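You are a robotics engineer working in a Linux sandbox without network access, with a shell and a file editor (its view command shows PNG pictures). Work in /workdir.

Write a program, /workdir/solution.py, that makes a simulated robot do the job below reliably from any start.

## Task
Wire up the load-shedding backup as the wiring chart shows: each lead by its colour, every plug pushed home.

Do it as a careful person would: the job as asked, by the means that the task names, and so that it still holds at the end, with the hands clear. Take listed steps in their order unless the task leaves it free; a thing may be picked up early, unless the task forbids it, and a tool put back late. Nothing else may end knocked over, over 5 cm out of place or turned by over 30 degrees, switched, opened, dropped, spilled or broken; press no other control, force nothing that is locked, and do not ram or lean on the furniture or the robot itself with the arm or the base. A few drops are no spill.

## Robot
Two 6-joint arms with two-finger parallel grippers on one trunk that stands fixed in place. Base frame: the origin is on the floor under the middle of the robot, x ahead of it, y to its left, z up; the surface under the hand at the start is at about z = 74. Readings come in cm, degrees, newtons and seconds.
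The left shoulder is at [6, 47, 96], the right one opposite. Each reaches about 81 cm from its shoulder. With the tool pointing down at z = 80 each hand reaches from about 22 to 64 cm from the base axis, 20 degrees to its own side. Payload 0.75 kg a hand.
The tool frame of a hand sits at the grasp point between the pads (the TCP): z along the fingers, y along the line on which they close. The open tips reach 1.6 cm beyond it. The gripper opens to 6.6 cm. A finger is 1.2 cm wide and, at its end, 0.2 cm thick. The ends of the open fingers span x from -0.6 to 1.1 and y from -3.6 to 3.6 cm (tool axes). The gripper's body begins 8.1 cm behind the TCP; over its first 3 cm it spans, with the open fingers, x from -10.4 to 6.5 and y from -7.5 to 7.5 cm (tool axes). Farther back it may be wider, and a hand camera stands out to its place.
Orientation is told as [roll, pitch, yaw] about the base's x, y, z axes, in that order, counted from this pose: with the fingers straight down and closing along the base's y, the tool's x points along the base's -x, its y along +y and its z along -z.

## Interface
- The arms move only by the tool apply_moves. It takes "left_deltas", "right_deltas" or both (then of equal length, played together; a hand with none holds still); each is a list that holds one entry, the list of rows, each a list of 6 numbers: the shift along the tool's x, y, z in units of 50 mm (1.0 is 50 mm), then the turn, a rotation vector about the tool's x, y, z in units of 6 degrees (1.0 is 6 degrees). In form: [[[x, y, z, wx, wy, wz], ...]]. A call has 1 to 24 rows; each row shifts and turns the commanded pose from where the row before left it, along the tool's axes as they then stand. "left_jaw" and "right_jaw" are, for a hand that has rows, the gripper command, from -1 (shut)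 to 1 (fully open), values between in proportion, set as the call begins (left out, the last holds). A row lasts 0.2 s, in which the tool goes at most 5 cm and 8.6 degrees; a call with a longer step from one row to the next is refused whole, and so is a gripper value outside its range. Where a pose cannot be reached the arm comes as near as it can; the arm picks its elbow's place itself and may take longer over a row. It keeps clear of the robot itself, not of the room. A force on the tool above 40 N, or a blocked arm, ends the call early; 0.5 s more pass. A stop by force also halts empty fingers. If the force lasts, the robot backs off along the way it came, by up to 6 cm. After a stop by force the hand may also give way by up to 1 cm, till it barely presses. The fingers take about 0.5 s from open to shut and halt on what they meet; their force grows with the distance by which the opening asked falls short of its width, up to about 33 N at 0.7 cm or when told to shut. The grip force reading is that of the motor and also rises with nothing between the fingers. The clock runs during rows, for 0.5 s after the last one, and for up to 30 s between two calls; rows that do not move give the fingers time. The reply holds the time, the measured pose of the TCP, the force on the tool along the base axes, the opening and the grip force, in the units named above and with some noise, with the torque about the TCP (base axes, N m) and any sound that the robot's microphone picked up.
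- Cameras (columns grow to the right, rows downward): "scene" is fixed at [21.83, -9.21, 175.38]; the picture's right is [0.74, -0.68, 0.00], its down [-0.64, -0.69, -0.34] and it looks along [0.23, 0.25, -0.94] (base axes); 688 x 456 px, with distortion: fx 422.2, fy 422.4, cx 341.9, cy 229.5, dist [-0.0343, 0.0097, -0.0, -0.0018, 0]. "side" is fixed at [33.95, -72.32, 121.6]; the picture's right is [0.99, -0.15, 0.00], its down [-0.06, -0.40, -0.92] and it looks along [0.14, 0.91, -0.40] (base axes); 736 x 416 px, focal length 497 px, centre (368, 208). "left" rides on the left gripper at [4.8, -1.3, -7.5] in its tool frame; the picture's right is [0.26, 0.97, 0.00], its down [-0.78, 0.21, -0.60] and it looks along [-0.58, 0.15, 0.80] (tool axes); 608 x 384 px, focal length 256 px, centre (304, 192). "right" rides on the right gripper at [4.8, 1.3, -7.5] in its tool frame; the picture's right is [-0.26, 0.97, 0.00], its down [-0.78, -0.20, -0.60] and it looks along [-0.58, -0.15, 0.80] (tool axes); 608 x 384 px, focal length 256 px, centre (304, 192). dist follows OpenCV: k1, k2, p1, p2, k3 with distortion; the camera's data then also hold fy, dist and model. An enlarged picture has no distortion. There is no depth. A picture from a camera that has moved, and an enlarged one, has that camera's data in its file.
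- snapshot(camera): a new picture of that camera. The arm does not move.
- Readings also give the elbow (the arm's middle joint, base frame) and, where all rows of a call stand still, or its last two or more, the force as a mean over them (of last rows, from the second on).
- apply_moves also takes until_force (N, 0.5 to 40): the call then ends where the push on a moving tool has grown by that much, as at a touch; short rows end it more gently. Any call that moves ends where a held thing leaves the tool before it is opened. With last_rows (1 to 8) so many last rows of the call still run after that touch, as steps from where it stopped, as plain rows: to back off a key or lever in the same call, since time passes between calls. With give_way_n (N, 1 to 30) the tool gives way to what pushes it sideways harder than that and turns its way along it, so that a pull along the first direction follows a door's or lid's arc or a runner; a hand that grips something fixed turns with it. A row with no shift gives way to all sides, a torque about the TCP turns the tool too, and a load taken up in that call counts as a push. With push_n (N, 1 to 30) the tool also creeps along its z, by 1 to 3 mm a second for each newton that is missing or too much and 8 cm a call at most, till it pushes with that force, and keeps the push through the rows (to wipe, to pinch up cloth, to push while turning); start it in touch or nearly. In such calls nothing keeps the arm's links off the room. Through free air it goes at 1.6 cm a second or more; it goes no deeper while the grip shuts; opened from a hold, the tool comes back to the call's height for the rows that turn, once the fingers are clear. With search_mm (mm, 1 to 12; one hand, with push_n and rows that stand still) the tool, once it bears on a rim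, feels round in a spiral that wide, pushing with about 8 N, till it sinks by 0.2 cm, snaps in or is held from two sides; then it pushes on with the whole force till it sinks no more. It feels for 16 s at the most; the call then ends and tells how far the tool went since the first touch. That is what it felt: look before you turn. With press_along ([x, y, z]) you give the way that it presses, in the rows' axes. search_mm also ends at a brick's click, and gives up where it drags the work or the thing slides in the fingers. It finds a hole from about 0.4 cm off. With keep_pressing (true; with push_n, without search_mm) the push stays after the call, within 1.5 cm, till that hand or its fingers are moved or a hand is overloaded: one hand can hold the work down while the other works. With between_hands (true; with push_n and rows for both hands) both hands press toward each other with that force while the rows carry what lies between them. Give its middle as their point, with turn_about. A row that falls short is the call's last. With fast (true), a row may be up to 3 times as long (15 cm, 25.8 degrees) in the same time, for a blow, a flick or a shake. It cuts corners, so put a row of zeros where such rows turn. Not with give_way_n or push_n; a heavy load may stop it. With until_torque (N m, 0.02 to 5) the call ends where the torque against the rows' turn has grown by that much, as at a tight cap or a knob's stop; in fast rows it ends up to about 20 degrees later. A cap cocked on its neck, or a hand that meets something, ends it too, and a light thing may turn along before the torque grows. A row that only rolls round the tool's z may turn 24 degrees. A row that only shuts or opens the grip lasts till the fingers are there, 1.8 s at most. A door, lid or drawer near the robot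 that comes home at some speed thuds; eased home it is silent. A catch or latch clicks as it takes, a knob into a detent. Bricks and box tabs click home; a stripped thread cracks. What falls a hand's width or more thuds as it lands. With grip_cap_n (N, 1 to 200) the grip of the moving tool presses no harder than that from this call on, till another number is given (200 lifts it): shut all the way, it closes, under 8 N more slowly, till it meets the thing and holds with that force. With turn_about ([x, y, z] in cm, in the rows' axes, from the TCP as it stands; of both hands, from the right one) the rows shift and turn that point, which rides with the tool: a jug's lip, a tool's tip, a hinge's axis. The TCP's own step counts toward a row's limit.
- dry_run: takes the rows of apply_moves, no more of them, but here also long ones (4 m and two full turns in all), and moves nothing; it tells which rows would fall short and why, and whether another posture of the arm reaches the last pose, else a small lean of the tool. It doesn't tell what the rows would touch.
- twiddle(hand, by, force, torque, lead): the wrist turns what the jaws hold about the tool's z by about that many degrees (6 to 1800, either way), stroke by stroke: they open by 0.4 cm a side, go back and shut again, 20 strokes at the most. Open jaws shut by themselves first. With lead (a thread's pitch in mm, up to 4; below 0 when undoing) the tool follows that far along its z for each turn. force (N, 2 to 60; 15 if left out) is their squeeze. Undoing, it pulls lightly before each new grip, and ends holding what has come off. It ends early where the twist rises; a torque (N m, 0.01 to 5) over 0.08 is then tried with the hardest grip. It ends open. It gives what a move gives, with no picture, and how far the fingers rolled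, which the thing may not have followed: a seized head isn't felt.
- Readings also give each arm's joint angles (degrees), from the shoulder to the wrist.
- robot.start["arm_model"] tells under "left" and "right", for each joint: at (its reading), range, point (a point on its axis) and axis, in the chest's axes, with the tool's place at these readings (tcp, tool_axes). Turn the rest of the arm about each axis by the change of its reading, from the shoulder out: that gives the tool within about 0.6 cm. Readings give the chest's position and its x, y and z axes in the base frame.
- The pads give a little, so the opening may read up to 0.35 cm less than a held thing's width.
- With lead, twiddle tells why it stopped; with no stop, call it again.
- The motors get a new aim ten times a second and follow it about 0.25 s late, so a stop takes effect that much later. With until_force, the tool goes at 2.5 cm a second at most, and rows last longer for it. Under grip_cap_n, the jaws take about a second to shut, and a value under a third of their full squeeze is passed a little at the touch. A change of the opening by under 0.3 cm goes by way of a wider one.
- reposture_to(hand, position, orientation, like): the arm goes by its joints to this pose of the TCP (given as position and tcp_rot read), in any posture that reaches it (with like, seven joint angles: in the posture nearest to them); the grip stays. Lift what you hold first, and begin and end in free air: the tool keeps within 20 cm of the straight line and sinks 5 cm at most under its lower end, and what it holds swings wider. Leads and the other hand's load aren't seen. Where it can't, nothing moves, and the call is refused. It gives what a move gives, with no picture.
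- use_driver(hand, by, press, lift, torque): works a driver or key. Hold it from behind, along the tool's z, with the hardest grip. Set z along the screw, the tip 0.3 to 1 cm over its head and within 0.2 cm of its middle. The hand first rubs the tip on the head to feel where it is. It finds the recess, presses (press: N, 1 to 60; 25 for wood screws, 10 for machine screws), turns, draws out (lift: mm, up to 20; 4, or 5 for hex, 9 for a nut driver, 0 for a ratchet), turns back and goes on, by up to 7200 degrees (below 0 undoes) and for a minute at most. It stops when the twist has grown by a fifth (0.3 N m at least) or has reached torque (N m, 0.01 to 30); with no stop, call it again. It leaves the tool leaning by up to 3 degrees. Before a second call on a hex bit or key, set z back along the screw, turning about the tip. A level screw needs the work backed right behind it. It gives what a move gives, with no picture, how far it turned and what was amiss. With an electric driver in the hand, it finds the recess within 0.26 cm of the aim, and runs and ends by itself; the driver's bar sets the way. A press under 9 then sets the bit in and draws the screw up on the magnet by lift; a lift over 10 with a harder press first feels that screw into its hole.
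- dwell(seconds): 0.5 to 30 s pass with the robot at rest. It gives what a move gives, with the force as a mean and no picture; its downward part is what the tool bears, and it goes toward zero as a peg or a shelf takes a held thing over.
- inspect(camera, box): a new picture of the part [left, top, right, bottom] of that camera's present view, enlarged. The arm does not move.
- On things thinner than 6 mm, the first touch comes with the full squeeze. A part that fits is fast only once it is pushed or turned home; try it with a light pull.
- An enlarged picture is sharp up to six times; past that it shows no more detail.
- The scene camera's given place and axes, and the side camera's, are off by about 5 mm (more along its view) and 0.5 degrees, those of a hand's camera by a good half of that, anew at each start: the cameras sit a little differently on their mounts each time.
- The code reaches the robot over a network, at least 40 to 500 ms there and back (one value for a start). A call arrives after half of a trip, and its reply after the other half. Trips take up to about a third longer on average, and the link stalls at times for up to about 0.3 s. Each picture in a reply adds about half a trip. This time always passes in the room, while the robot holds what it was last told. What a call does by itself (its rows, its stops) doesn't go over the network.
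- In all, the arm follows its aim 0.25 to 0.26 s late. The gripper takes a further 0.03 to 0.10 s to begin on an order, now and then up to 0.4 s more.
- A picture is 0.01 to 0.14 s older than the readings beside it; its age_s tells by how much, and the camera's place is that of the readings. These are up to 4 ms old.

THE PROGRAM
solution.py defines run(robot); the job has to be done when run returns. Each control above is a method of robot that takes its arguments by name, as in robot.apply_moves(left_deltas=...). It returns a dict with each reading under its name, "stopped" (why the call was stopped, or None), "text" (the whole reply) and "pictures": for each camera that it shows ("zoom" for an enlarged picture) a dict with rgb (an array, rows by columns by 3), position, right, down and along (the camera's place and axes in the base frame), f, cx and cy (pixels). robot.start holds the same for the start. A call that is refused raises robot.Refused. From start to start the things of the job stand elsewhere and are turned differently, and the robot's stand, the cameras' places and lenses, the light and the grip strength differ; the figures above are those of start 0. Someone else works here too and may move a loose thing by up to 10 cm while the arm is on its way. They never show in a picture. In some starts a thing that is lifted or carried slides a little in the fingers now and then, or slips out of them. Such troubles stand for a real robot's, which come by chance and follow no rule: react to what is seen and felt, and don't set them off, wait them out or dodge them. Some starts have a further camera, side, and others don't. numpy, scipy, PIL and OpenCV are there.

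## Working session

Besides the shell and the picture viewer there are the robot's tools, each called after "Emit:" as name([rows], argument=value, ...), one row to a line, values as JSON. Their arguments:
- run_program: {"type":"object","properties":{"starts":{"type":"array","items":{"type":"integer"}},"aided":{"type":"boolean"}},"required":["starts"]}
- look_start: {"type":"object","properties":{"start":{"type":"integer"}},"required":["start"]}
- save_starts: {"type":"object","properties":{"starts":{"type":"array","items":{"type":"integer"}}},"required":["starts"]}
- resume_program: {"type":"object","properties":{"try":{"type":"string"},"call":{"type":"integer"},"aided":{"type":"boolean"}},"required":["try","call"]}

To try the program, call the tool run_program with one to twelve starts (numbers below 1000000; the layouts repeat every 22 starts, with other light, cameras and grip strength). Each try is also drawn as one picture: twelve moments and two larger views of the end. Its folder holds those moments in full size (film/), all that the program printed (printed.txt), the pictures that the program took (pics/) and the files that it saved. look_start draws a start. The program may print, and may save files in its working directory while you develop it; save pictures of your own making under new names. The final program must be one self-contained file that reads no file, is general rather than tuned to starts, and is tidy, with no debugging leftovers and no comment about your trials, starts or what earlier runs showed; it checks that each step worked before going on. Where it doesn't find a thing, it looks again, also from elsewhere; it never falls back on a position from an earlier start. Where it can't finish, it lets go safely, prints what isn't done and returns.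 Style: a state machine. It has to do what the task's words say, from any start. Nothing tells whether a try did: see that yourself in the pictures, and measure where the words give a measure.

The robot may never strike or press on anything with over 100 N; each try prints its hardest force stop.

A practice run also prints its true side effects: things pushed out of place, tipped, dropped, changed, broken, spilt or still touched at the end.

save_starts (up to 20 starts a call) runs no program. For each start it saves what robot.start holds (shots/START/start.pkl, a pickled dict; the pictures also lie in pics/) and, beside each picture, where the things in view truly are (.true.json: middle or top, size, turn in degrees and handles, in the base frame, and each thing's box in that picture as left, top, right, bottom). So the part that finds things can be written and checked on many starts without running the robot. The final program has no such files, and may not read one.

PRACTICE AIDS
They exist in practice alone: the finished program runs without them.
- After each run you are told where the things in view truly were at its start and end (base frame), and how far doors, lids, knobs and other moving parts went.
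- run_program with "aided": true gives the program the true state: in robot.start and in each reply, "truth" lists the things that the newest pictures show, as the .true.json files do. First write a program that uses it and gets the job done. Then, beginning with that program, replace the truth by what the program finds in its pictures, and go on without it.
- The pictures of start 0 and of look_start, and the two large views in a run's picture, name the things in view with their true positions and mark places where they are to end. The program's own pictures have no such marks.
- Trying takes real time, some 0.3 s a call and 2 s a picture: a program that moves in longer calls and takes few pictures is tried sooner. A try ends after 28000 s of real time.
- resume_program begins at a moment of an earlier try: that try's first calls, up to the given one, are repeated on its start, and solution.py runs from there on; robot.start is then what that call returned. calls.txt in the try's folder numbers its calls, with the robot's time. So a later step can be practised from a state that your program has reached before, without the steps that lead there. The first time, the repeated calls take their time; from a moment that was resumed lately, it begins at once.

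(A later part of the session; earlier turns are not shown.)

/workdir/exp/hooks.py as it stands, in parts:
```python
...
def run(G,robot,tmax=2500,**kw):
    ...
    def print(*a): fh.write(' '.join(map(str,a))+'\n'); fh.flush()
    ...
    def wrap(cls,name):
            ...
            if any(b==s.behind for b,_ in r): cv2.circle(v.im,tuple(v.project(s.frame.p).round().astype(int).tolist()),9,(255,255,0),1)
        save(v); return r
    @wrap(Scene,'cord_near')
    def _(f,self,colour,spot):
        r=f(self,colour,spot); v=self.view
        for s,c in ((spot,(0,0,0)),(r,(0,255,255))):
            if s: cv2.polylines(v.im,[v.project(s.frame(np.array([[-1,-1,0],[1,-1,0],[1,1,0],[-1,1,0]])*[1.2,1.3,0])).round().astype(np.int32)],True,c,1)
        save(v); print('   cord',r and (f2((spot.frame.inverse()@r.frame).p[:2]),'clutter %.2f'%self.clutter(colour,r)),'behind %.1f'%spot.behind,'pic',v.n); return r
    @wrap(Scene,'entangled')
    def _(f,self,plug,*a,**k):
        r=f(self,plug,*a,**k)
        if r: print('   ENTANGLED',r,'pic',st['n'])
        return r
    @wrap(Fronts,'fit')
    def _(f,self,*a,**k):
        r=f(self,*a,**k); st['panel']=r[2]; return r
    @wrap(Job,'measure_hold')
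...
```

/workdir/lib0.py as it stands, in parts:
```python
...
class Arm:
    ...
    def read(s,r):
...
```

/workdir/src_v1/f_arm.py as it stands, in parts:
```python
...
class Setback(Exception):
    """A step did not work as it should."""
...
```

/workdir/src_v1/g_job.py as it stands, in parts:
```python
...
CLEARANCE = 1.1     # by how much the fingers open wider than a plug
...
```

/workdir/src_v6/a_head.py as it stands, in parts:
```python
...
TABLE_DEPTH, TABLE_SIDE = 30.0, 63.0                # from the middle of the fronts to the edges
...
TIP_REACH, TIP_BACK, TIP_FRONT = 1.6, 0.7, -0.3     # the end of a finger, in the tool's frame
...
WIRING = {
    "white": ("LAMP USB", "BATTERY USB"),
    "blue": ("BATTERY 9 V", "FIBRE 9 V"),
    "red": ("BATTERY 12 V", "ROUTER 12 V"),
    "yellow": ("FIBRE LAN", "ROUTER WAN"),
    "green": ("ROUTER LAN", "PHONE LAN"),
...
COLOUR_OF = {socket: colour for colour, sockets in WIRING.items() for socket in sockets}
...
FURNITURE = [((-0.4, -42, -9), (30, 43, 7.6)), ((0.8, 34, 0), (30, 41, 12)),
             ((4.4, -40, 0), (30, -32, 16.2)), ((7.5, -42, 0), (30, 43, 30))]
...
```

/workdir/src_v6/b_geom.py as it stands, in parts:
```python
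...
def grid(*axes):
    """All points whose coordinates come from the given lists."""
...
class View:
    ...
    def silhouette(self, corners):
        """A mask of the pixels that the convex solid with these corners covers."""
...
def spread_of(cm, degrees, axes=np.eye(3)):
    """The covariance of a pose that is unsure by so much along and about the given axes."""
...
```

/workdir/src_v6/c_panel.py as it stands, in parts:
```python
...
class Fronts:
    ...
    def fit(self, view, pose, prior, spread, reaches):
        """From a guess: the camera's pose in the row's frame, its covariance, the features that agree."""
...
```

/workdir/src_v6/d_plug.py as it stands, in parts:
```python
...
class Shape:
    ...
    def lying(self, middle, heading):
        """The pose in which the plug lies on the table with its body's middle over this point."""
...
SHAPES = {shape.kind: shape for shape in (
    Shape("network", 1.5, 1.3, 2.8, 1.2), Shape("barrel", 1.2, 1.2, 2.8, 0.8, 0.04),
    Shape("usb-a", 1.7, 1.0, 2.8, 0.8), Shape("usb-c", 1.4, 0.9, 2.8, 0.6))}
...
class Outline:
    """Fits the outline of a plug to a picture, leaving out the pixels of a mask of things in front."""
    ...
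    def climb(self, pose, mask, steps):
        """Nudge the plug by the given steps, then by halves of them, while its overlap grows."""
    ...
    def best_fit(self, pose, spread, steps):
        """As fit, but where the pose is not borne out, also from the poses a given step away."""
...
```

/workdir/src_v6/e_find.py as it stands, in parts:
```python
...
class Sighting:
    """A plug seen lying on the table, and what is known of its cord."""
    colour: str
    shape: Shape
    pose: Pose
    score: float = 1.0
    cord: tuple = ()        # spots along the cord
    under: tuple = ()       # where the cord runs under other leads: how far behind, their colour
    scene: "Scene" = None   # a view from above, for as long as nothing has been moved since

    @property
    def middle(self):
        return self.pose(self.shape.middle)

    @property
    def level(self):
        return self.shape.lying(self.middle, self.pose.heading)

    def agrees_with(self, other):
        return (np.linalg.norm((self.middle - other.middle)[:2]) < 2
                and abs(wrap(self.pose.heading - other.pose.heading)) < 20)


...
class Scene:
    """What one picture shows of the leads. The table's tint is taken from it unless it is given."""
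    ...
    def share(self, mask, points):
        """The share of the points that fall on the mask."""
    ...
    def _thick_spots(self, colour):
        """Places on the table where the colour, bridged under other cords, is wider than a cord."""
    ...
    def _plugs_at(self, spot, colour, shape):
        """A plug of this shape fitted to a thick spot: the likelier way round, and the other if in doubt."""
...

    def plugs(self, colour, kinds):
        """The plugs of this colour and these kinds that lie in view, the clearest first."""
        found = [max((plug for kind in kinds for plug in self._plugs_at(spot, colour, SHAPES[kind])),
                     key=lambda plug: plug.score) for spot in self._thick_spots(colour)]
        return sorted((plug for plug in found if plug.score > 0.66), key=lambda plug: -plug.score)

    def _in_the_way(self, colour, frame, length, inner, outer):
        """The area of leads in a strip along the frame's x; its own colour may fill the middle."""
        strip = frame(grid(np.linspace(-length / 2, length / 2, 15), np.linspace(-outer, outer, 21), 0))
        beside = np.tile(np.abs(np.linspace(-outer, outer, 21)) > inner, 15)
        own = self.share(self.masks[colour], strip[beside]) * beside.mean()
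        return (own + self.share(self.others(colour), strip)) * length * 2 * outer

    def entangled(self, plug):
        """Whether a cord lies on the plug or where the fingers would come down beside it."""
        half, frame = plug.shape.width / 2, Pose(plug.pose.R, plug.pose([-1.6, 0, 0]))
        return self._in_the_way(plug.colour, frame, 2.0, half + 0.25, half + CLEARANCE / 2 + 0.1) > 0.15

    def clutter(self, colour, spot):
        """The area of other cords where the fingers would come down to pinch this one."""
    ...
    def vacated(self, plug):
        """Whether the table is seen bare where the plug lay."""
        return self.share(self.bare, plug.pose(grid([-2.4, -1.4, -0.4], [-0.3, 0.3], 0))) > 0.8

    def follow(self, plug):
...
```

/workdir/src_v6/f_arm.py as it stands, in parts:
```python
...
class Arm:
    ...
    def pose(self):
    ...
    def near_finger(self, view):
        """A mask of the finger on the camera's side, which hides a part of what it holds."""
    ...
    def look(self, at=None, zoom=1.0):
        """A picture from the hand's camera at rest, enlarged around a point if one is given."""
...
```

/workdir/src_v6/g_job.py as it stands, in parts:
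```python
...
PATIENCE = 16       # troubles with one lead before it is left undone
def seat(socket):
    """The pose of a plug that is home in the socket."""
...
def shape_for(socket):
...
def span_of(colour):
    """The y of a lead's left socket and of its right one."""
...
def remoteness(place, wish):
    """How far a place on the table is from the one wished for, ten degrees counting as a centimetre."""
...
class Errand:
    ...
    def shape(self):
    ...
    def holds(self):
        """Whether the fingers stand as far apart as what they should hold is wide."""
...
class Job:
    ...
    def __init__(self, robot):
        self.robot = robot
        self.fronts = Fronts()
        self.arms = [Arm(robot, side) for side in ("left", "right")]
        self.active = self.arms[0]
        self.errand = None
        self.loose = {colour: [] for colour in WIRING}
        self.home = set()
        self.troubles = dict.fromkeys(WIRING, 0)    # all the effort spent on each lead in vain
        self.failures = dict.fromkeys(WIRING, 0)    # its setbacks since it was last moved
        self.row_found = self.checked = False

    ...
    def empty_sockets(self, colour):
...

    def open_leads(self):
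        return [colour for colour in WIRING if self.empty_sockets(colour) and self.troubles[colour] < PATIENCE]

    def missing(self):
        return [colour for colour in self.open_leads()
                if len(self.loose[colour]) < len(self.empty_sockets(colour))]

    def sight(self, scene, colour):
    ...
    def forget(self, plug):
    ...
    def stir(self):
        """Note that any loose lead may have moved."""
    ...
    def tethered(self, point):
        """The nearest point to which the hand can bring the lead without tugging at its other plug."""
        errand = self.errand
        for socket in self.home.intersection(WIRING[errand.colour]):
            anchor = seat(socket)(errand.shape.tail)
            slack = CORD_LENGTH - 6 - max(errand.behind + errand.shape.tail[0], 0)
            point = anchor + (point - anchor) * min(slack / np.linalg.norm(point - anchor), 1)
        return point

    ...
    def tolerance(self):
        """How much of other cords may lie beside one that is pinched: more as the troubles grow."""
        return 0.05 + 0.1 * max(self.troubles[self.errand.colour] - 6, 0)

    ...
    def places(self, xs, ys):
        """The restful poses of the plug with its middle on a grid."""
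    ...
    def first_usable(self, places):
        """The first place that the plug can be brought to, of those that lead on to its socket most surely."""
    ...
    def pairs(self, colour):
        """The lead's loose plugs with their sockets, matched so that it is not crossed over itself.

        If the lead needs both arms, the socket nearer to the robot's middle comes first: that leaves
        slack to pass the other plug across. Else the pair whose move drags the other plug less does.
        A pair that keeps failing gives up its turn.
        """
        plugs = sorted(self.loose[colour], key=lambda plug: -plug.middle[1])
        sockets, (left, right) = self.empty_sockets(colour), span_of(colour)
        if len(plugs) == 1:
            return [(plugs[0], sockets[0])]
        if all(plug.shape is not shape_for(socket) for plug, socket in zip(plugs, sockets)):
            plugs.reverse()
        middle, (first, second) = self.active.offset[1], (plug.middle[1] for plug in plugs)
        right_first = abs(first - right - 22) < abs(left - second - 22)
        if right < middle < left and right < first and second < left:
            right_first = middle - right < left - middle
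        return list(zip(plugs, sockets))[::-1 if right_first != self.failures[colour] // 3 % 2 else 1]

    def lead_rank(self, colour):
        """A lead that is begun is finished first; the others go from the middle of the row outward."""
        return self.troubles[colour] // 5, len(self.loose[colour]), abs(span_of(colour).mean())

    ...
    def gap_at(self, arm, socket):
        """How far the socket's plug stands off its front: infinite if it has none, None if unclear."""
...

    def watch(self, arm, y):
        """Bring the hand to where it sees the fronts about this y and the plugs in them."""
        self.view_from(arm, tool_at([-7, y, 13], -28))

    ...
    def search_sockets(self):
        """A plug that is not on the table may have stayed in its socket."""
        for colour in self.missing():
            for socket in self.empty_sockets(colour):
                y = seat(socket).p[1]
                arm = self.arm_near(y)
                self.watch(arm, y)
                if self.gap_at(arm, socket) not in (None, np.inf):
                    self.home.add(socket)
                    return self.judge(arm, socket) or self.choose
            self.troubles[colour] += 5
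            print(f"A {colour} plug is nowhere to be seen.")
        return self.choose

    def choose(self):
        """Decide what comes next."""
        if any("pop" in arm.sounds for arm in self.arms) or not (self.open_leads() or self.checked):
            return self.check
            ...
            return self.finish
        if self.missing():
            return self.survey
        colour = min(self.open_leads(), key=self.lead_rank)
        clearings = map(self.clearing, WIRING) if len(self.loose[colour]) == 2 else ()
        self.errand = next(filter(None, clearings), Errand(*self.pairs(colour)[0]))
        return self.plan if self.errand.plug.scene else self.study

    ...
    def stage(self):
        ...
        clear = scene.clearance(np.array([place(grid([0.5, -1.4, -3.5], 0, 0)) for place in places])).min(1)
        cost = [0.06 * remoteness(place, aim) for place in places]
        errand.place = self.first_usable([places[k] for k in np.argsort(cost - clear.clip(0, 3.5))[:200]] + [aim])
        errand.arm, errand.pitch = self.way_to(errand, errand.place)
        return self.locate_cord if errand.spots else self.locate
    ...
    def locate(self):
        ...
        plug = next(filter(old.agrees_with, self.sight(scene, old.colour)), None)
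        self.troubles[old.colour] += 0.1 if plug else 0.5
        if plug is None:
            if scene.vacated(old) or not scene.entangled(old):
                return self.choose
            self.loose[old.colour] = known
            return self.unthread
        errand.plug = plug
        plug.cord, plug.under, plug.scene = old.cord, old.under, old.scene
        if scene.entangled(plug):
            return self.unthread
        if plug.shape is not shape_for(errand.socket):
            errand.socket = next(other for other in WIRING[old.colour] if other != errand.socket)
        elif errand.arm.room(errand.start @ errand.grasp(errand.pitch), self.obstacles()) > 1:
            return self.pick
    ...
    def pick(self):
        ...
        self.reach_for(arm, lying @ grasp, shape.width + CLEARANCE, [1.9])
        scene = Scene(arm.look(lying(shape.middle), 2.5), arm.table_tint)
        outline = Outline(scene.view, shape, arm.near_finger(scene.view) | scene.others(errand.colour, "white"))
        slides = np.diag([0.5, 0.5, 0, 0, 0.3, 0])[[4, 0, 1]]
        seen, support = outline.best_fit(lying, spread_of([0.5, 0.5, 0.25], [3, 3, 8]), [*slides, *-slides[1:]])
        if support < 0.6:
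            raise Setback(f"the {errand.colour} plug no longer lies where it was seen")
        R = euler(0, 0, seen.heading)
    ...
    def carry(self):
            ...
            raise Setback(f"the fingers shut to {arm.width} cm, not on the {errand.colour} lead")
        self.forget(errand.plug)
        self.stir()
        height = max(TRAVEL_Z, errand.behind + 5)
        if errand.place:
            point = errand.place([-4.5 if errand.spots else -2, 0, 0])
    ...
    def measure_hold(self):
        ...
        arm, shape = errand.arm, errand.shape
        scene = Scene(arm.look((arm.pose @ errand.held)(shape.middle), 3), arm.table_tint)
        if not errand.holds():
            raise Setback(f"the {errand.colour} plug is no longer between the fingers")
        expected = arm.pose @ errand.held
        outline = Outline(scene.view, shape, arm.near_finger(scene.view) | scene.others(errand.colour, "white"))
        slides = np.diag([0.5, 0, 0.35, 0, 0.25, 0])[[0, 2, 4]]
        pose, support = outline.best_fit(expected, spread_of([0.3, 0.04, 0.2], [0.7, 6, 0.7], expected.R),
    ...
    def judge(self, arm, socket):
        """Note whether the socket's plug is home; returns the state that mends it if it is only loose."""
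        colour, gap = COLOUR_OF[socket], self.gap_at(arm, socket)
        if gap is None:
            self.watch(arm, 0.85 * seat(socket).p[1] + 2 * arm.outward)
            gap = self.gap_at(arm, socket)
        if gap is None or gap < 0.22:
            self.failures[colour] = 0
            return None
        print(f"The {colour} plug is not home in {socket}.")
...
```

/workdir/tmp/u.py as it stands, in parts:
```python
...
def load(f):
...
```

View /workdir/tmp/m.jpg

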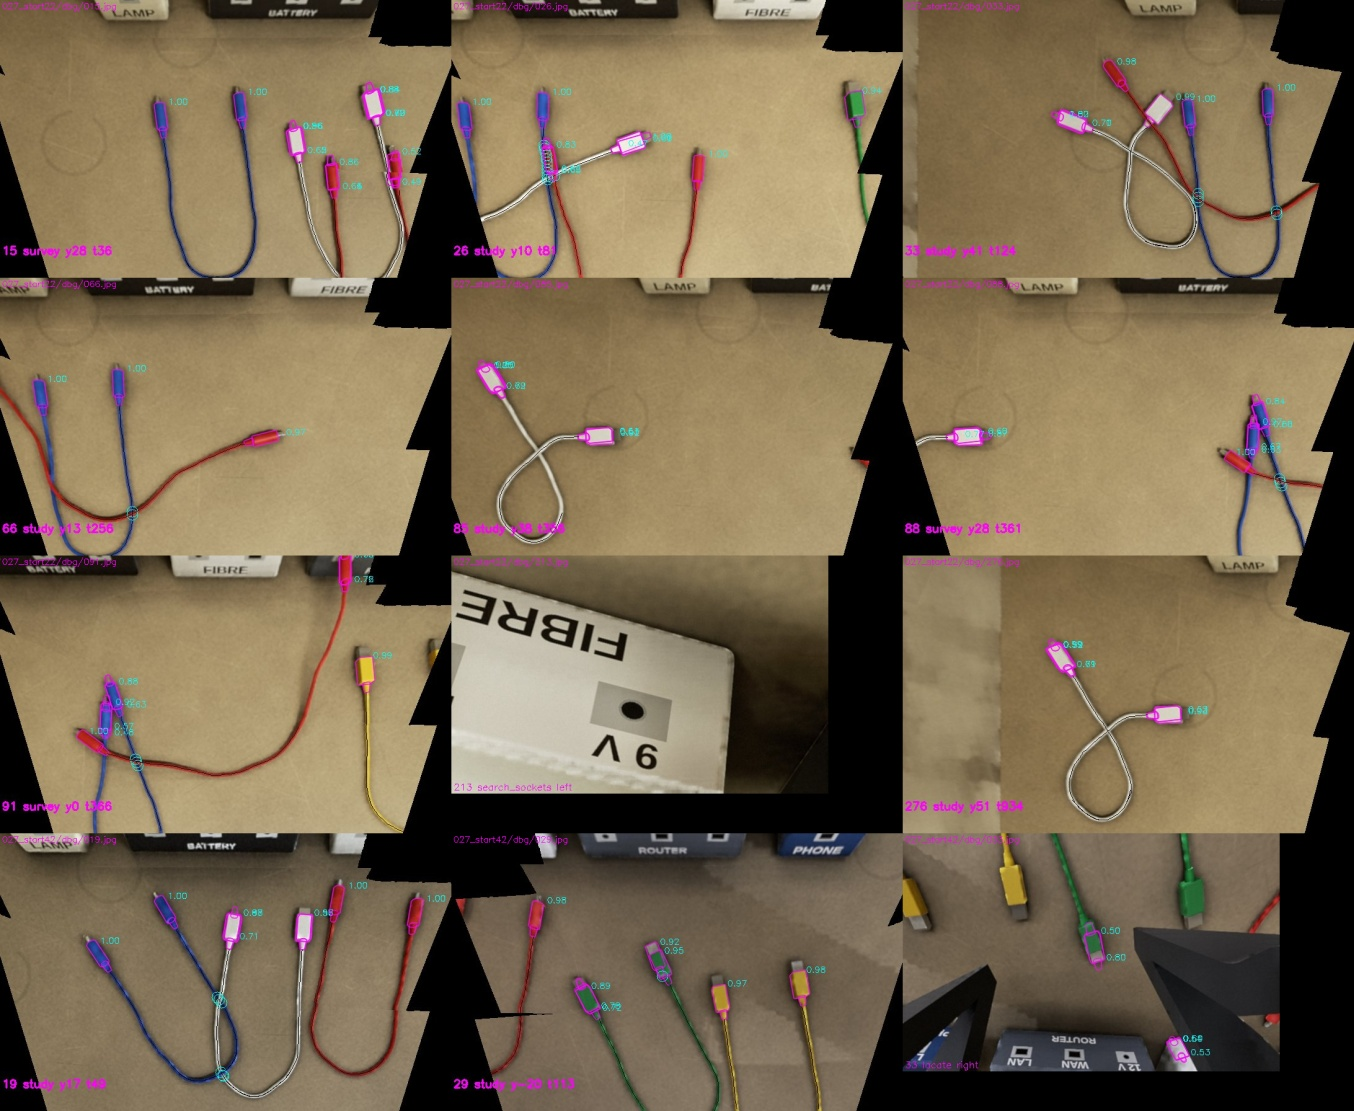

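```bash
cd /workdir && grep -l nowhere runs/*/trace.txt; python3 - <<'E'
p='src/e_find.py'; s=open(p).read()
old=s[s.index('    def plugs(self'):s.index('    def _in_the_way')]
new='''    def plugs(self, colour, kinds):
        """The plugs of this colour and these kinds that lie in view, the clearest first."""
        found = [max((plug for kind in kinds for plug in self._plugs_at(spot, colour, SHAPES[kind])),
                     key=lambda plug: plug.score) for spot in self._thick_spots(colour)]
        found = [plug for plug in found if plug.score > 0.66 and self.share(self.masks[colour], plug.body) > 0.4]
        return sorted(found, key=lambda plug: -plug.score)

'''
s=s.replace(old,new)
s=s.replace('''        return self.share(self.bare, plug.pose(grid([-2.4, -1.4, -0.4], [-0.3, 0.3], 0))) > 0.8
''','''        return self.share(self.bare, plug.body) > 0.8
''')
s=s.replace('''    @property
    def level(self):
''','''    @property
    def body(self):
        """Points spread over the body."""
        return self.pose(grid(np.linspace(-2.4, -0.4, 5), [-0.3, 0.3], 0))

    @property
    def level(self):
''')
open(p,'w').write(s)

p='src/g_job.py'; s=open(p).read()
s=s.replace('''        self.home = set()
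''','''        self.home = set()
        self.hidden = set()                         # leads with a plug that a full search did not find
''')
s=s.replace('''        return [colour for colour in self.open_leads()
                if len(self.loose[colour]) < len(self.empty_sockets(colour))]
''','''        """The leads that have a plug yet to be looked for."""
        return [colour for colour in self.open_leads()
                if len(self.loose[colour]) < len(self.empty_sockets(colour)) and colour not in self.hidden]
''')
s=s.replace('''            return [(plugs[0], sockets[0])]
''','''            return [(plugs[0], min(sockets, key=lambda socket: shape_for(socket) is not plugs[0].shape))]
''')
s=s.replace("return self.troubles[colour] // 5, len(self.loose[colour]), abs(span_of(colour).mean())","return self.troubles[colour] // 5, len(self.empty_sockets(colour)), abs(span_of(colour).mean())")
s=s.replace('''            self.troubles[colour] += 5
            print(f"A {colour} plug is nowhere to be seen.")
''','''            print(f"A {colour} plug is nowhere to be seen.")
            self.hidden.add(colour)
            self.troubles[colour] += 1 if self.loose[colour] else 5
''')
s=s.replace('''        if self.missing():
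            return self.survey
        colour = min(self.open_leads(), key=self.lead_rank)
        clearings = map(self.clearing, WIRING) if len(self.loose[colour]) == 2 else ()
''','''        in_sight = [colour for colour in self.open_leads() if self.loose[colour]]
        if not in_sight:
            self.hidden.clear()
        if self.missing():
            return self.survey
        colour = min(in_sight, key=self.lead_rank)
        clearings = map(self.clearing, WIRING) if len(self.empty_sockets(colour)) == 2 else ()
''')
s=s.replace('''        self.forget(errand.plug)
        self.stir()
''','''        self.forget(errand.plug)
        self.hidden.discard(errand.colour)
        self.stir()
''')
open(p,'w').write(s)
E
grep -B12 -A12 "miss pick" runs/027_start42/trace.txt | cut -c1-220; grep -n "40 N" runs/027_start22/calls.txt | cut -c1-260
```

```text
runs/020_start1/trace.txt
runs/020_start18/trace.txt
runs/020_start4/trace.txt
runs/025_start10/trace.txt
runs/025_start6/trace.txt
runs/027_start22/trace.txt
runs/027_start42/trace.txt
== green -> ROUTER LAN at [-8.3 -43.4] h -11 t 782.2 call 441 cord 25 under  pic 169
 pick right -28 at [-8.3 -43.5 0.6] h -12 sc 1.00   pic 170
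   close s1.00 [0.15 0.03 0.00] [-2.1 0.0 -0.4] pic 171
   bear n29 [0.01 0.03 -0.01] pic 172
   hold s1.00 [-0.08 -0.19 -0.14] pitch 1 nose [-3.93 -0.46 0.26] [0.3 1.0 -1.7] pic 173
   bear n15 [-0.03 -0.00 0.00] pic 174
   hold s0.94 [-0.03 -0.22 -0.17] pitch 0 nose [-1.35 0.04 -0.10] [-0.3 -0.9 -0.1] pic 175
   press (20, 6) from [-0.11 -0.08 -0.03] went [1.43 0.11 0.12] SNAP 6s q45 [-30.8  36.1]  
   gap ROUTER LAN -0.01 n27 s1.00 pic 177
== green -> PHONE LAN at [-8.2 -48.3] h -42 t 834.9 call 475 cord 13 under  pic 180
 pick right -28 at [-8.5 -48.3 0.6] h -43 sc 0.99   pic 181
   close s1.00 [0.25 -0.04 -0.04] [-1.8 -1.6 -0.3] pic 182
   miss pick [-0.06 -0.14 -0.97 -0.00 0.02 0.00] at [-8.6 -48.3 2.2] rows 4 call 486 q [ 25.   29.9   0.  118.8 -59.2  31.9 116.4] | stops so far: 1, the hardest at 40 N stopped in row 1 (right hand): the force on the to
Setback: the right arm was stopped in row 1 (right hand): the force on the tool passed its limit at 40 N (the readings are from after the stop); the commanded pose is now the measured one.
-- recover t 849.8 pic 182
== green -> PHONE LAN at [-8.5 -48.4] h -45 t 858.4 call 492 cord 21 under  pic 185
 pick right -28 at [-8.6 -48.6 0.6] h -45 sc 0.99   pic 186
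   close s1.00 [0.27 -0.01 -0.02] [-1.3 -0.8 0.2] pic 187
   bear n14 [-0.01 -0.01 -0.08] pic 188
   hold s0.96 [-0.06 -0.18 -0.24] pitch 1 nose [-3.92 -0.29 0.34] [0.3 0.7 -0.3] pic 189
   bear n5 [0.00 0.00 0.00] pic 190
   hold s1.00 [-0.06 -0.20 -0.25] pitch 1 nose [-1.25 -0.01 -0.07] [0.2 -0.5 -0.3] pic 191
   press (20, 6) from [-0.12 0.01 0.05] went [1.48 0.03 0.06] SNAP 5s q45 [-34.1  25.1]  
   gap PHONE LAN -0.01 n18 s1.00 pic 193
== white -> LAMP USB at [-8.0 49.8] h 23 t 910.4 call 528 cord 22 under  pic 196
```

```bash
cd /workdir && head -c 600 runs/027_start22/calls.txt; echo; grep -n -i -e "stop" runs/027_start22/calls.txt | grep -v -e "sank" | cut -c1-260 | head; grep -v -e '   bear' -e '   hold' -e '   close' -e SNAP -e '   gap' runs/027_start42/trace.txt | cut -c1-170 | tail -22; grep -B3 -A6 nowhere runs/027_start42/trace.txt | tail -5
```

```text
1 1.0 s apply_moves
2 3.6 s apply_moves
3 4.4 s apply_moves
4 4.5 s inspect
5 5.5 s apply_moves
6 5.6 s inspect
7 6.5 s apply_moves
8 6.6 s inspect
9 7.7 s apply_moves
10 7.7 s inspect
11 10.1 s apply_moves
12 10.2 s snapshot
13 13.8 s apply_moves
14 15.9 s apply_moves
15 16.0 s snapshot
16 16.2 s snapshot
17 19.9 s apply_moves
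18 20.0 s inspect
19 21.6 s apply_moves
20 21.7 s inspect
21 25.0 s apply_moves
22 27.7 s apply_moves
23 27.8 s inspect
24 29.2 s apply_moves
25 29.3 s inspect
26 34.5 s apply_moves
27 34.6 s inspect
28 36.0 s apply_moves
29 36.1 s inspect
30 40.6 s apply_moves
31 40.7 
== yellow -> ROUTER WAN at [-14.8 -30.1] h -70 t 620.6 call 340 cord 17 under  pic 136
 pick right -28 at [-15.2 -30.0 0.8] h -71 sc 0.96   pic 137
== blue -> FIBRE 9 V at [-10.1 24.3] h 20 t 675.0 call 375 cord 25 under  pic 147
 pick left -28 at [-9.9 24.4 0.8] h 20 sc 1.00   pic 148
== blue -> BATTERY 9 V at [-12.6 29.7] h 65 t 727.3 call 408 cord 23 under  pic 158
 pick left -28 at [-12.6 29.7 0.7] h 65 sc 1.00   pic 159
== green -> ROUTER LAN at [-8.3 -43.4] h -11 t 782.2 call 441 cord 25 under  pic 169
 pick right -28 at [-8.3 -43.5 0.6] h -12 sc 1.00   pic 170
== green -> PHONE LAN at [-8.2 -48.3] h -42 t 834.9 call 475 cord 13 under  pic 180
 pick right -28 at [-8.5 -48.3 0.6] h -43 sc 0.99   pic 181
   miss pick [-0.06 -0.14 -0.97 -0.00 0.02 0.00] at [-8.6 -48.3 2.2] rows 4 call 486 q [ 25.   29.9   0.  118.8 -59.2  31.9 116.4] | stops so far: 1, the hardest at 40 N 
Setback: the right arm was stopped in row 1 (right hand): the force on the tool passed its limit at 40 N (the readings are from after the stop); the commanded pose is now
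-- recover t 849.8 pic 182
== green -> PHONE LAN at [-8.5 -48.4] h -45 t 858.4 call 492 cord 21 under  pic 185
 pick right -28 at [-8.6 -48.6 0.6] h -45 sc 0.99   pic 186
== white -> LAMP USB at [-8.0 49.8] h 23 t 910.4 call 528 cord 22 under  pic 196
 pick left -16 at [-7.9 50.1 0.7] h 23 sc 0.97   pic 197
== white -> BATTERY USB at [-10.1 42.1] h 26 t 965.1 call 565 cord 25 under  pic 209
 pick left -16 at [-10.0 42.3 0.6] h 26 sc 1.00   pic 210
-- check t 1010.5 pic 217
-- finish t 1032.8 pic 234
END t 1035.9 pics 234 cpu 142 home 10
== green -> -51 at [-13.2 -18.6] h 25 t 231.7 call 112 cord 16 under  pic 53
 pick right -8 at [-13.0 -18.2 0.3] h 25 sc 0.99  SHIFT to [-5.2 -50.6] h 25 pic 57
   close s1.00 [0.15 0.15 -0.33] [-0.7 -0.5 1.0] pic 58
-- survey t 281.2 pic 64
== green -> -43 at [-19.1 -23.8] h 81 t 310.6 call 155 cord 25 under  pic 73
```

```bash
cd /workdir/runs && A=027_start30/dbg; B=027_start42/dbg; python3 /workdir/tmp/mont.py /workdir/tmp/m.jpg 3 0.7 $A/189.jpg $A/191.jpg $A/197.jpg $B/204.jpg $B/196.jpg $B/209.jpg  $B/219.jpg $B/223.jpg $B/064.jpg
```

```text
(no output)
```

View /workdir/tmp/m.jpg

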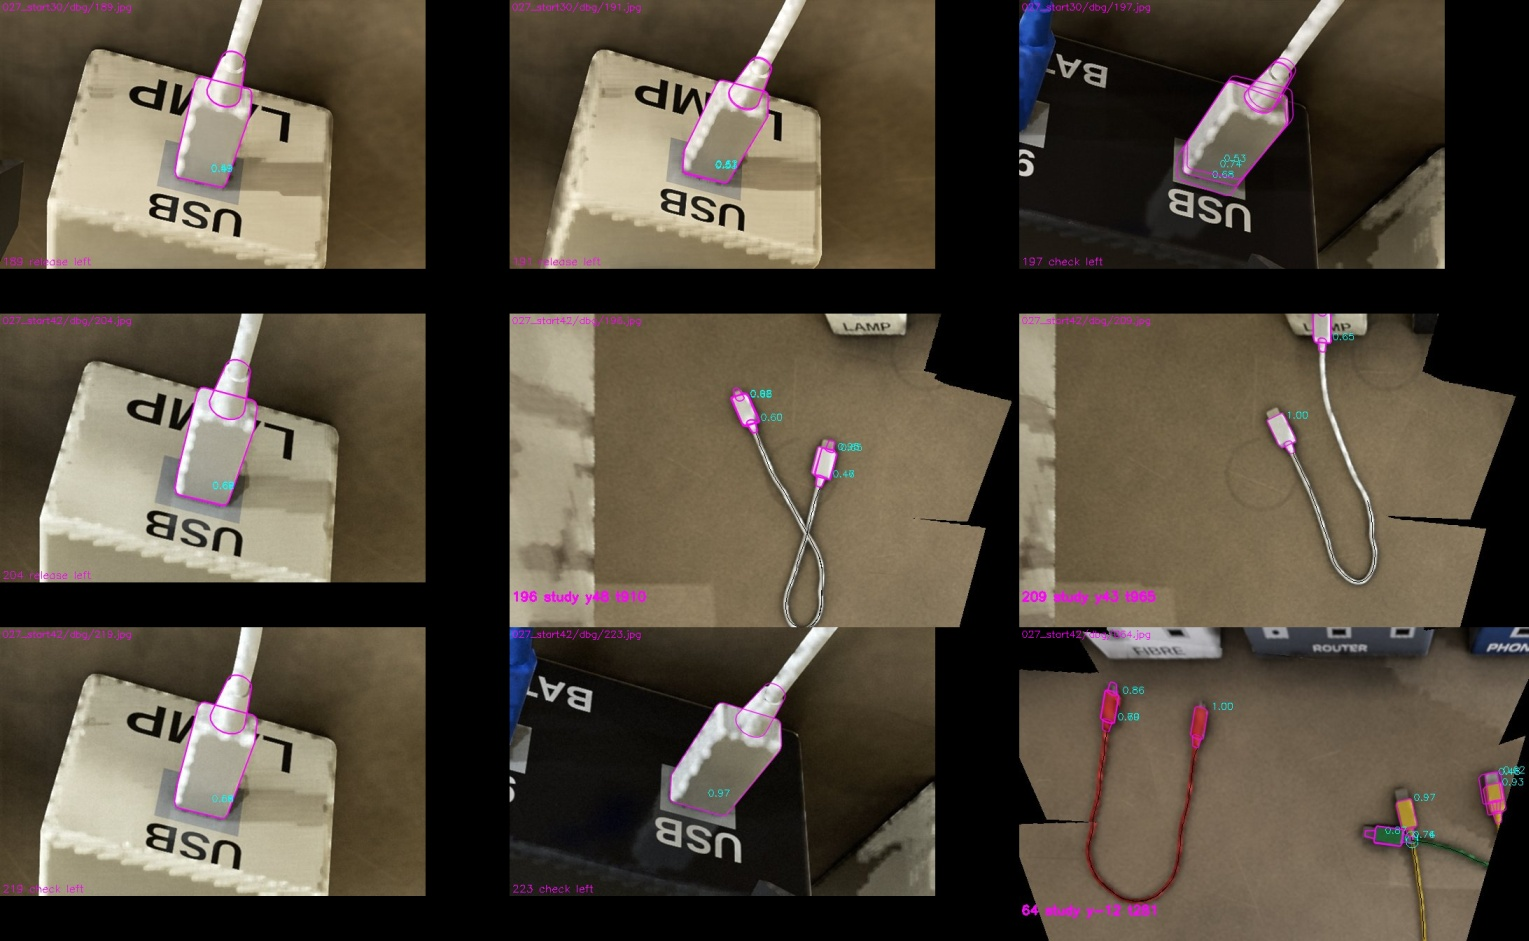

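```bash
cd /workdir && ls runs/027_start42 runs/025_start6; tail -3 runs/025_start6/printed.txt | cut -c1-200; ls runs/027_start42/film | head -20; grep -h "press" runs/02[3-7]_start*/trace.txt | grep -v SNAP | cut -c1-130; grep -h "SNAP" runs/02[3-7]_start*/trace.txt | wc -l
```

```text
runs/025_start6:
calls.txt
dbg
film
film.png
log.pkl
pics
printed.txt
solution.py
trace.txt

runs/027_start42:
calls.txt
dbg
film
film.png
log.pkl
pics
printed.txt
solution.py
trace.txt
00_0s.png
01_42s.png
02_65s.png
03_102s.png
04_180s.png
05_244s.png
06_343s.png
07_426s.png
08_583s.png
09_802s.png
10_889s.png
11_1036s.png
   press (20, 6) from [-0.12 0.01 0.02] went [1.66 -0.34 2.40] no 10s q45 [-9.8 72.7]  
   press (30, 2) from [1.55 -0.34 2.46] went [0.12 0.18 0.01] no 5s q45 [-8.7 72.9]  
   press (20, 6) from [-0.28 0.05 -0.04] went [0.41 -0.45 0.34] no 18s q45 [-10.4  31.1]  
   press (20, 6) from [-0.19 0.15 -0.02] went [0.25 -0.01 -0.41] no 17s q45 [-31.6  43. ]  
   press (20, 6) from [-0.21 0.13 0.01] went [0.27 0.81 -0.02] no 18s q45 [-38.3  28.8]  
   press (20, 6) from [-0.24 0.12 -0.02] went [0.26 0.97 -0.06] no 18s q45 [-37.2  28.3]  
   press (20, 6) from [-0.06 0.13 0.08] went [0.06 0.23 0.00] no 17s q45 [-9.8 44.6]  
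216
```

```bash
cd /workdir && awk 'length>110{print FILENAME":"FNR": "length": "$0}' src/*.py | cut -c1-170; python3 -m pyflakes solution.py 2>/dev/null | head
```

```text
src/e_find.py:44: 111:     table = grid(np.arange(far, -TABLE_DEPTH, -1 / scale), y + half - np.arange(2 * half * scale) / scale, 0.3)
src/e_find.py:123: 111:             guess = outline.climb(shape.lying(likeliest(shape.middle), likeliest.heading + about), mask, steps)
src/e_find.py:134: 113:         found = [plug for plug in found if plug.score > 0.66 and self.share(self.masks[colour], plug.body) > 0.4]
src/f_arm.py:125: 111:         """The hand at a point or as near as it reaches, and steep: that keeps the wrist off its dead point."""
src/f_arm.py:139: 111:         corners = np.vstack([grid([TIP_FRONT - margin, TIP_BACK + margin], [inner, inner + 0.3 + margin], tip),
src/g_job.py:111: 111:         return [colour for colour in WIRING if self.empty_sockets(colour) and self.troubles[colour] < PATIENCE]
src/g_job.py:121: 111:         seated = [view.project(seat(socket)([-1.4, 0, 0])) for socket in WIRING[colour] if socket in self.home]
src/g_job.py:153: 112:         return np.array(FURNITURE + [seat(socket)([[-4.4, -1.0, -0.8], [0, 1.0, 0.8]]) for socket in self.home])
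src/g_job.py:192: 113:         rated = [(plug.scene.clutter(plug.colour, spot), spot) for spot in plug.cord[::2] if spot.behind > least]
src/g_job.py:222: 111:         """The first place that the plug can be brought to, of those that lead on to its socket most surely."""
src/g_job.py:479: 114:         errand.place = self.first_usable([places[k] for k in np.argsort(cost - clear.clip(0, 3.5))[:200]] + [aim])
src/g_job.py:538: 112:         outline = Outline(scene.view, shape, arm.near_finger(scene.view) | scene.others(errand.colour, "white"))
src/g_job.py:540: 112:         seen, support = outline.best_fit(lying, spread_of([0.5, 0.5, 0.25], [3, 3, 8]), [*slides, *-slides[1:]])
src/g_job.py:614: 112:         outline = Outline(scene.view, shape, arm.near_finger(scene.view) | scene.others(errand.colour, "white"))
```

```bash
cd /workdir && python3 - <<'E'
def edit(p,pairs):
    s=open(p).read()
    for a,b in pairs:
        assert s.count(a)>=1,(p,a)
        s=s.replace(a,b)
    open(p,'w').write(s)
edit('src/e_find.py',[
('''    table = grid(np.arange(far, -TABLE_DEPTH, -1 / scale), y + half - np.arange(2 * half * scale) / scale, 0.3)
    table = table.reshape(-1, 2 * half * scale, 3)
''','''    across = y + half - np.arange(2 * half * scale) / scale
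    table = grid(np.arange(far, -TABLE_DEPTH, -1 / scale), across, 0.3).reshape(-1, len(across), 3)
'''),
('''            guess = outline.climb(shape.lying(likeliest(shape.middle), likeliest.heading + about), mask, steps)
            pose, support = outline.best_fit(guess, spread_of([1, 1, 0.15], [2.5, 2.5, 15]),
                                             [-0.4 * np.eye(6)[0]])
''','''            guess = shape.lying(likeliest(shape.middle), likeliest.heading + about)
            pose, support = outline.best_fit(outline.climb(guess, mask, steps),
                                             spread_of([1, 1, 0.15], [2.5, 2.5, 15]), [-0.4 * np.eye(6)[0]])
'''),
('''        found = [plug for plug in found if plug.score > 0.66 and self.share(self.masks[colour], plug.body) > 0.4]
        return sorted(found, key=lambda plug: -plug.score)
''','''        return [plug for plug in sorted(found, key=lambda plug: -plug.score)
                if plug.score > 0.66 and self.share(self.masks[colour], plug.body) > 0.4]
'''),
('''    def entangled(self, plug):
        """Whether a cord lies on the plug or where the fingers would come down beside it."""
''','''    def tangle(self, plug):
        """The area of cords that lie on the plug or where the fingers would come down beside it."""
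'''),
("half + CLEARANCE / 2 + 0.1) > 0.15","half + CLEARANCE / 2 + 0.1)"),
])
edit('src/f_arm.py',[
('''"""The hand at a point or as near as it reaches, and steep: that keeps the wrist off its dead point."""''','''"""The hand at a point or as near as it reaches; steep, to keep the wrist off its dead point."""'''),
('''        corners = np.vstack([grid([TIP_FRONT - margin, TIP_BACK + margin], [inner, inner + 0.3 + margin], tip),
                             grid([-1.3 - margin, 2.1 + margin], [inner, inner + 3.5 + margin], tip - 6)])
        return view.silhouette(self.pose(corners * [1, side, 1]))
''','''        end = grid([TIP_FRONT - margin, TIP_BACK + margin], [inner, inner + 0.3 + margin], tip)
        root = grid([-1.3 - margin, 2.1 + margin], [inner, inner + 3.5 + margin], tip - 6)
        return view.silhouette(self.pose(np.vstack([end, root]) * [1, side, 1]))
'''),
])
edit('src/g_job.py',[
('''        return [colour for colour in WIRING if self.empty_sockets(colour) and self.troubles[colour] < PATIENCE]
''','''        return [colour for colour in WIRING
                if self.empty_sockets(colour) and self.troubles[colour] < PATIENCE]
'''),
('''    def open_leads(self):
''','''    def taken_sockets(self, colour):
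        return [socket for socket in WIRING[colour] if socket in self.home]

    def popped(self):
        """Whether a plug has been heard to come out since the row was last checked."""
        return any("pop" in arm.sounds for arm in self.arms)

    def open_leads(self):
'''),
("for socket in WIRING[colour] if socket in self.home]\n        seen","for socket in self.taken_sockets(colour)]\n        seen"),
("self.home.intersection(WIRING[errand.colour])","self.taken_sockets(errand.colour)"),
('''        return np.array(FURNITURE + [seat(socket)([[-4.4, -1.0, -0.8], [0, 1.0, 0.8]]) for socket in self.home])
''','''        return np.array(FURNITURE + [seat(socket)([[-4.4, -1, -0.8], [0, 1, 0.8]]) for socket in self.home])
'''),
('''        rated = [(plug.scene.clutter(plug.colour, spot), spot) for spot in plug.cord[::2] if spot.behind > least]
''','''        rated = [(plug.scene.clutter(plug.colour, spot), spot)
                 for spot in plug.cord[::2] if spot.behind > least]
'''),
('''"""The first place that the plug can be brought to, of those that lead on to its socket most surely."""''','''"""The first place within reach, of those that most surely lead on to the plug's socket."""'''),
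('''        cost = [0.06 * remoteness(place, aim) for place in places]
        errand.place = self.first_usable([places[k] for k in np.argsort(cost - clear.clip(0, 3.5))[:200]] + [aim])
''','''        cost = [0.06 * remoteness(place, aim) for place in places] - np.minimum(clear, 3.5)
        errand.place = self.first_usable([places[k] for k in np.argsort(cost)[:200]] + [aim])
'''),
('''        scene = Scene(arm.look(lying(shape.middle), 2.5), arm.table_tint)
        outline = Outline(scene.view, shape, arm.near_finger(scene.view) | scene.others(errand.colour, "white"))
        slides = np.diag([0.5, 0.5, 0, 0, 0.3, 0])[[4, 0, 1]]
        seen, support = outline.best_fit(lying, spread_of([0.5, 0.5, 0.25], [3, 3, 8]), [*slides, *-slides[1:]])
''','''        slides = np.diag([0.5, 0.5, 0, 0, 0.3, 0])[[4, 0, 1]]
        seen, support = self.close_up(lying, 2.5).best_fit(lying, spread_of([0.5, 0.5, 0.25], [3, 3, 8]),
                                                           [*slides, *-slides[1:]])
'''),
('''        scene = Scene(arm.look((arm.pose @ errand.held)(shape.middle), 3), arm.table_tint)
        if not errand.holds():''','''        outline = self.close_up(arm.pose @ errand.held, 3)
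        if not errand.holds():'''),
('''        expected = arm.pose @ errand.held
        outline = Outline(scene.view, shape, arm.near_finger(scene.view) | scene.others(errand.colour, "white"))
''','''        expected = arm.pose @ errand.held
'''),
('''    def watch(self, arm, y):
''','''    def close_up(self, pose, zoom):
        """An enlarged picture of the errand's plug, which is at this pose by the fingers, ready to fit."""
        errand = self.errand
        view = errand.arm.look(pose(errand.shape.middle), zoom)
        others = Scene(view, errand.arm.table_tint).others(errand.colour, "white")
        return Outline(view, errand.shape, errand.arm.near_finger(view) | others)

    def watch(self, arm, y):
'''),
('''        if any("pop" in arm.sounds for arm in self.arms) or not (self.open_leads() or self.checked):''','''        if self.popped() or not (self.open_leads() or self.checked):'''),
('''"""How much of other cords may lie beside one that is pinched: more as the troubles grow."""''','''"""The area of other cords that may lie where the fingers come down: more as the troubles grow."""'''),
('''        self.troubles[old.colour] += 0.1 if plug else 0.5
        if plug is None:
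            if scene.vacated(old) or not scene.entangled(old):
                return self.choose
            self.loose[old.colour] = known
            return self.unthread
        errand.plug = plug
        plug.cord, plug.under, plug.scene = old.cord, old.under, old.scene
        if scene.entangled(plug):
            return self.unthread
''','''        self.troubles[old.colour] += 0.1 if plug else 0.5
        if plug:
            errand.plug = plug
            plug.cord, plug.under, plug.scene = old.cord, old.under, old.scene
        elif scene.vacated(old):
            return self.choose
        else:
            self.loose[old.colour] = known
        if scene.tangle(errand.plug) > self.tolerance() + 0.1:
            return self.unthread
        if plug is None:
            raise Setback(f"the {old.colour} plug is not seen clearly from near by")
'''),
('''        colour, gap = COLOUR_OF[socket], self.gap_at(arm, socket)
        if gap is None:
            self.watch(arm, 0.85 * seat(socket).p[1] + 2 * arm.outward)
            gap = self.gap_at(arm, socket)
        if gap is None or gap < 0.22:
''','''        colour, gap = COLOUR_OF[socket], self.gap_at(arm, socket)
        most = 0.2 if self.popped() else 0.3
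        if gap is None or gap > most:
            self.watch(arm, 0.85 * seat(socket).p[1] + 2 * arm.outward)
            gap = min({gap, self.gap_at(arm, socket)} - {None}, default=0)
        if gap <= most:
'''),
])
edit('exp/hooks.py',[("@wrap(Scene,'entangled')","@wrap(Scene,'tangle')"),("if r: print('   ENTANGLED',r,","if r>.15: print('   ENTANGLED %.2f'%r,")])
E
./build.sh exp/dbg.py; awk 'length>110{print FILENAME":"FNR": "length": "$0}' src/*.py | cut -c1-170; cd tmp; python3 t_plan3.py 0 13 20 | cut -c1-200; sed -i 's/^for run in .*/for run in ("027_start42","027_start22"):/' t_det.py; python3 t_det.py src_v6 & python3 t_det.py src; wait
python3 - <<'E'
import pickle,numpy as np
A,B=[pickle.load(open(f'/workdir/tmp/det_{s}.pkl','rb')) for s in('src_v6','src')]
n=0
for k in A:
    a,b=A[k],B[k]; n+=len(a)
    same=lambda p,q:np.linalg.norm(p[2]-q[2])<.25 and abs((p[3]-q[3]+180)%360-180)<10 and p[1]==q[1]
    f=lambda L:[('%.2f'%p[0],p[1],p[2][:2].round(1).tolist(),round(p[3])) for p in L]
    oa=[p for p in a if not any(same(p,q) for q in b)]; ob=[p for p in b if not any(same(p,q) for q in a)]
    if oa or ob: print(k,f(oa),'->',f(ob))
print(n)
E
```

```text
1866 solution.py
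0 fy9 w w g g r(-18,8,13>-18,-7,25)l Rr Rl y(-11,-16,6>-16,-4,0)r Yl Yr Bl Bl Gr Gr Wl Wl | 6 4s
13 fy-5 w w g g Rl Rr Yr Yr b(-12,26,-22>-16,2,0)l Br Bl Gr Gr Wl Wl | 5 3s
20 fy9 w w g(-12,-18,26>-6,-51,25)r g r(-6,-4,-9>-6,-13,0)l Rr Rl y(-16,-25,10>-16,-10,0)r Yl Yr Bl Bl Gr Gr Wl Wl | 6 2s
src 160.1363124847412
src_v6 160.33791136741638
('027_start42', 10, 'white') [('0.69', 'usb-c', [-14.2, -34.5], 10)] -> []
('027_start42', 29, 'white') [('0.70', 'usb-c', [-12.2, -17.9], 19)] -> []
('027_start42', 33, 'white') [('0.79', 'usb-c', [-12.0, -17.6], 21)] -> []
('027_start42', 36, 'white') [('0.66', 'usb-c', [-12.2, -18.0], 18)] -> []
('027_start42', 40, 'white') [('0.72', 'usb-c', [-12.1, -17.6], 20)] -> []
('027_start42', 43, 'white') [('0.74', 'usb-c', [-12.1, -18.0], 19)] -> []
('027_start42', 46, 'white') [('0.82', 'usb-c', [-12.2, -18.0], 19)] -> []
388
```

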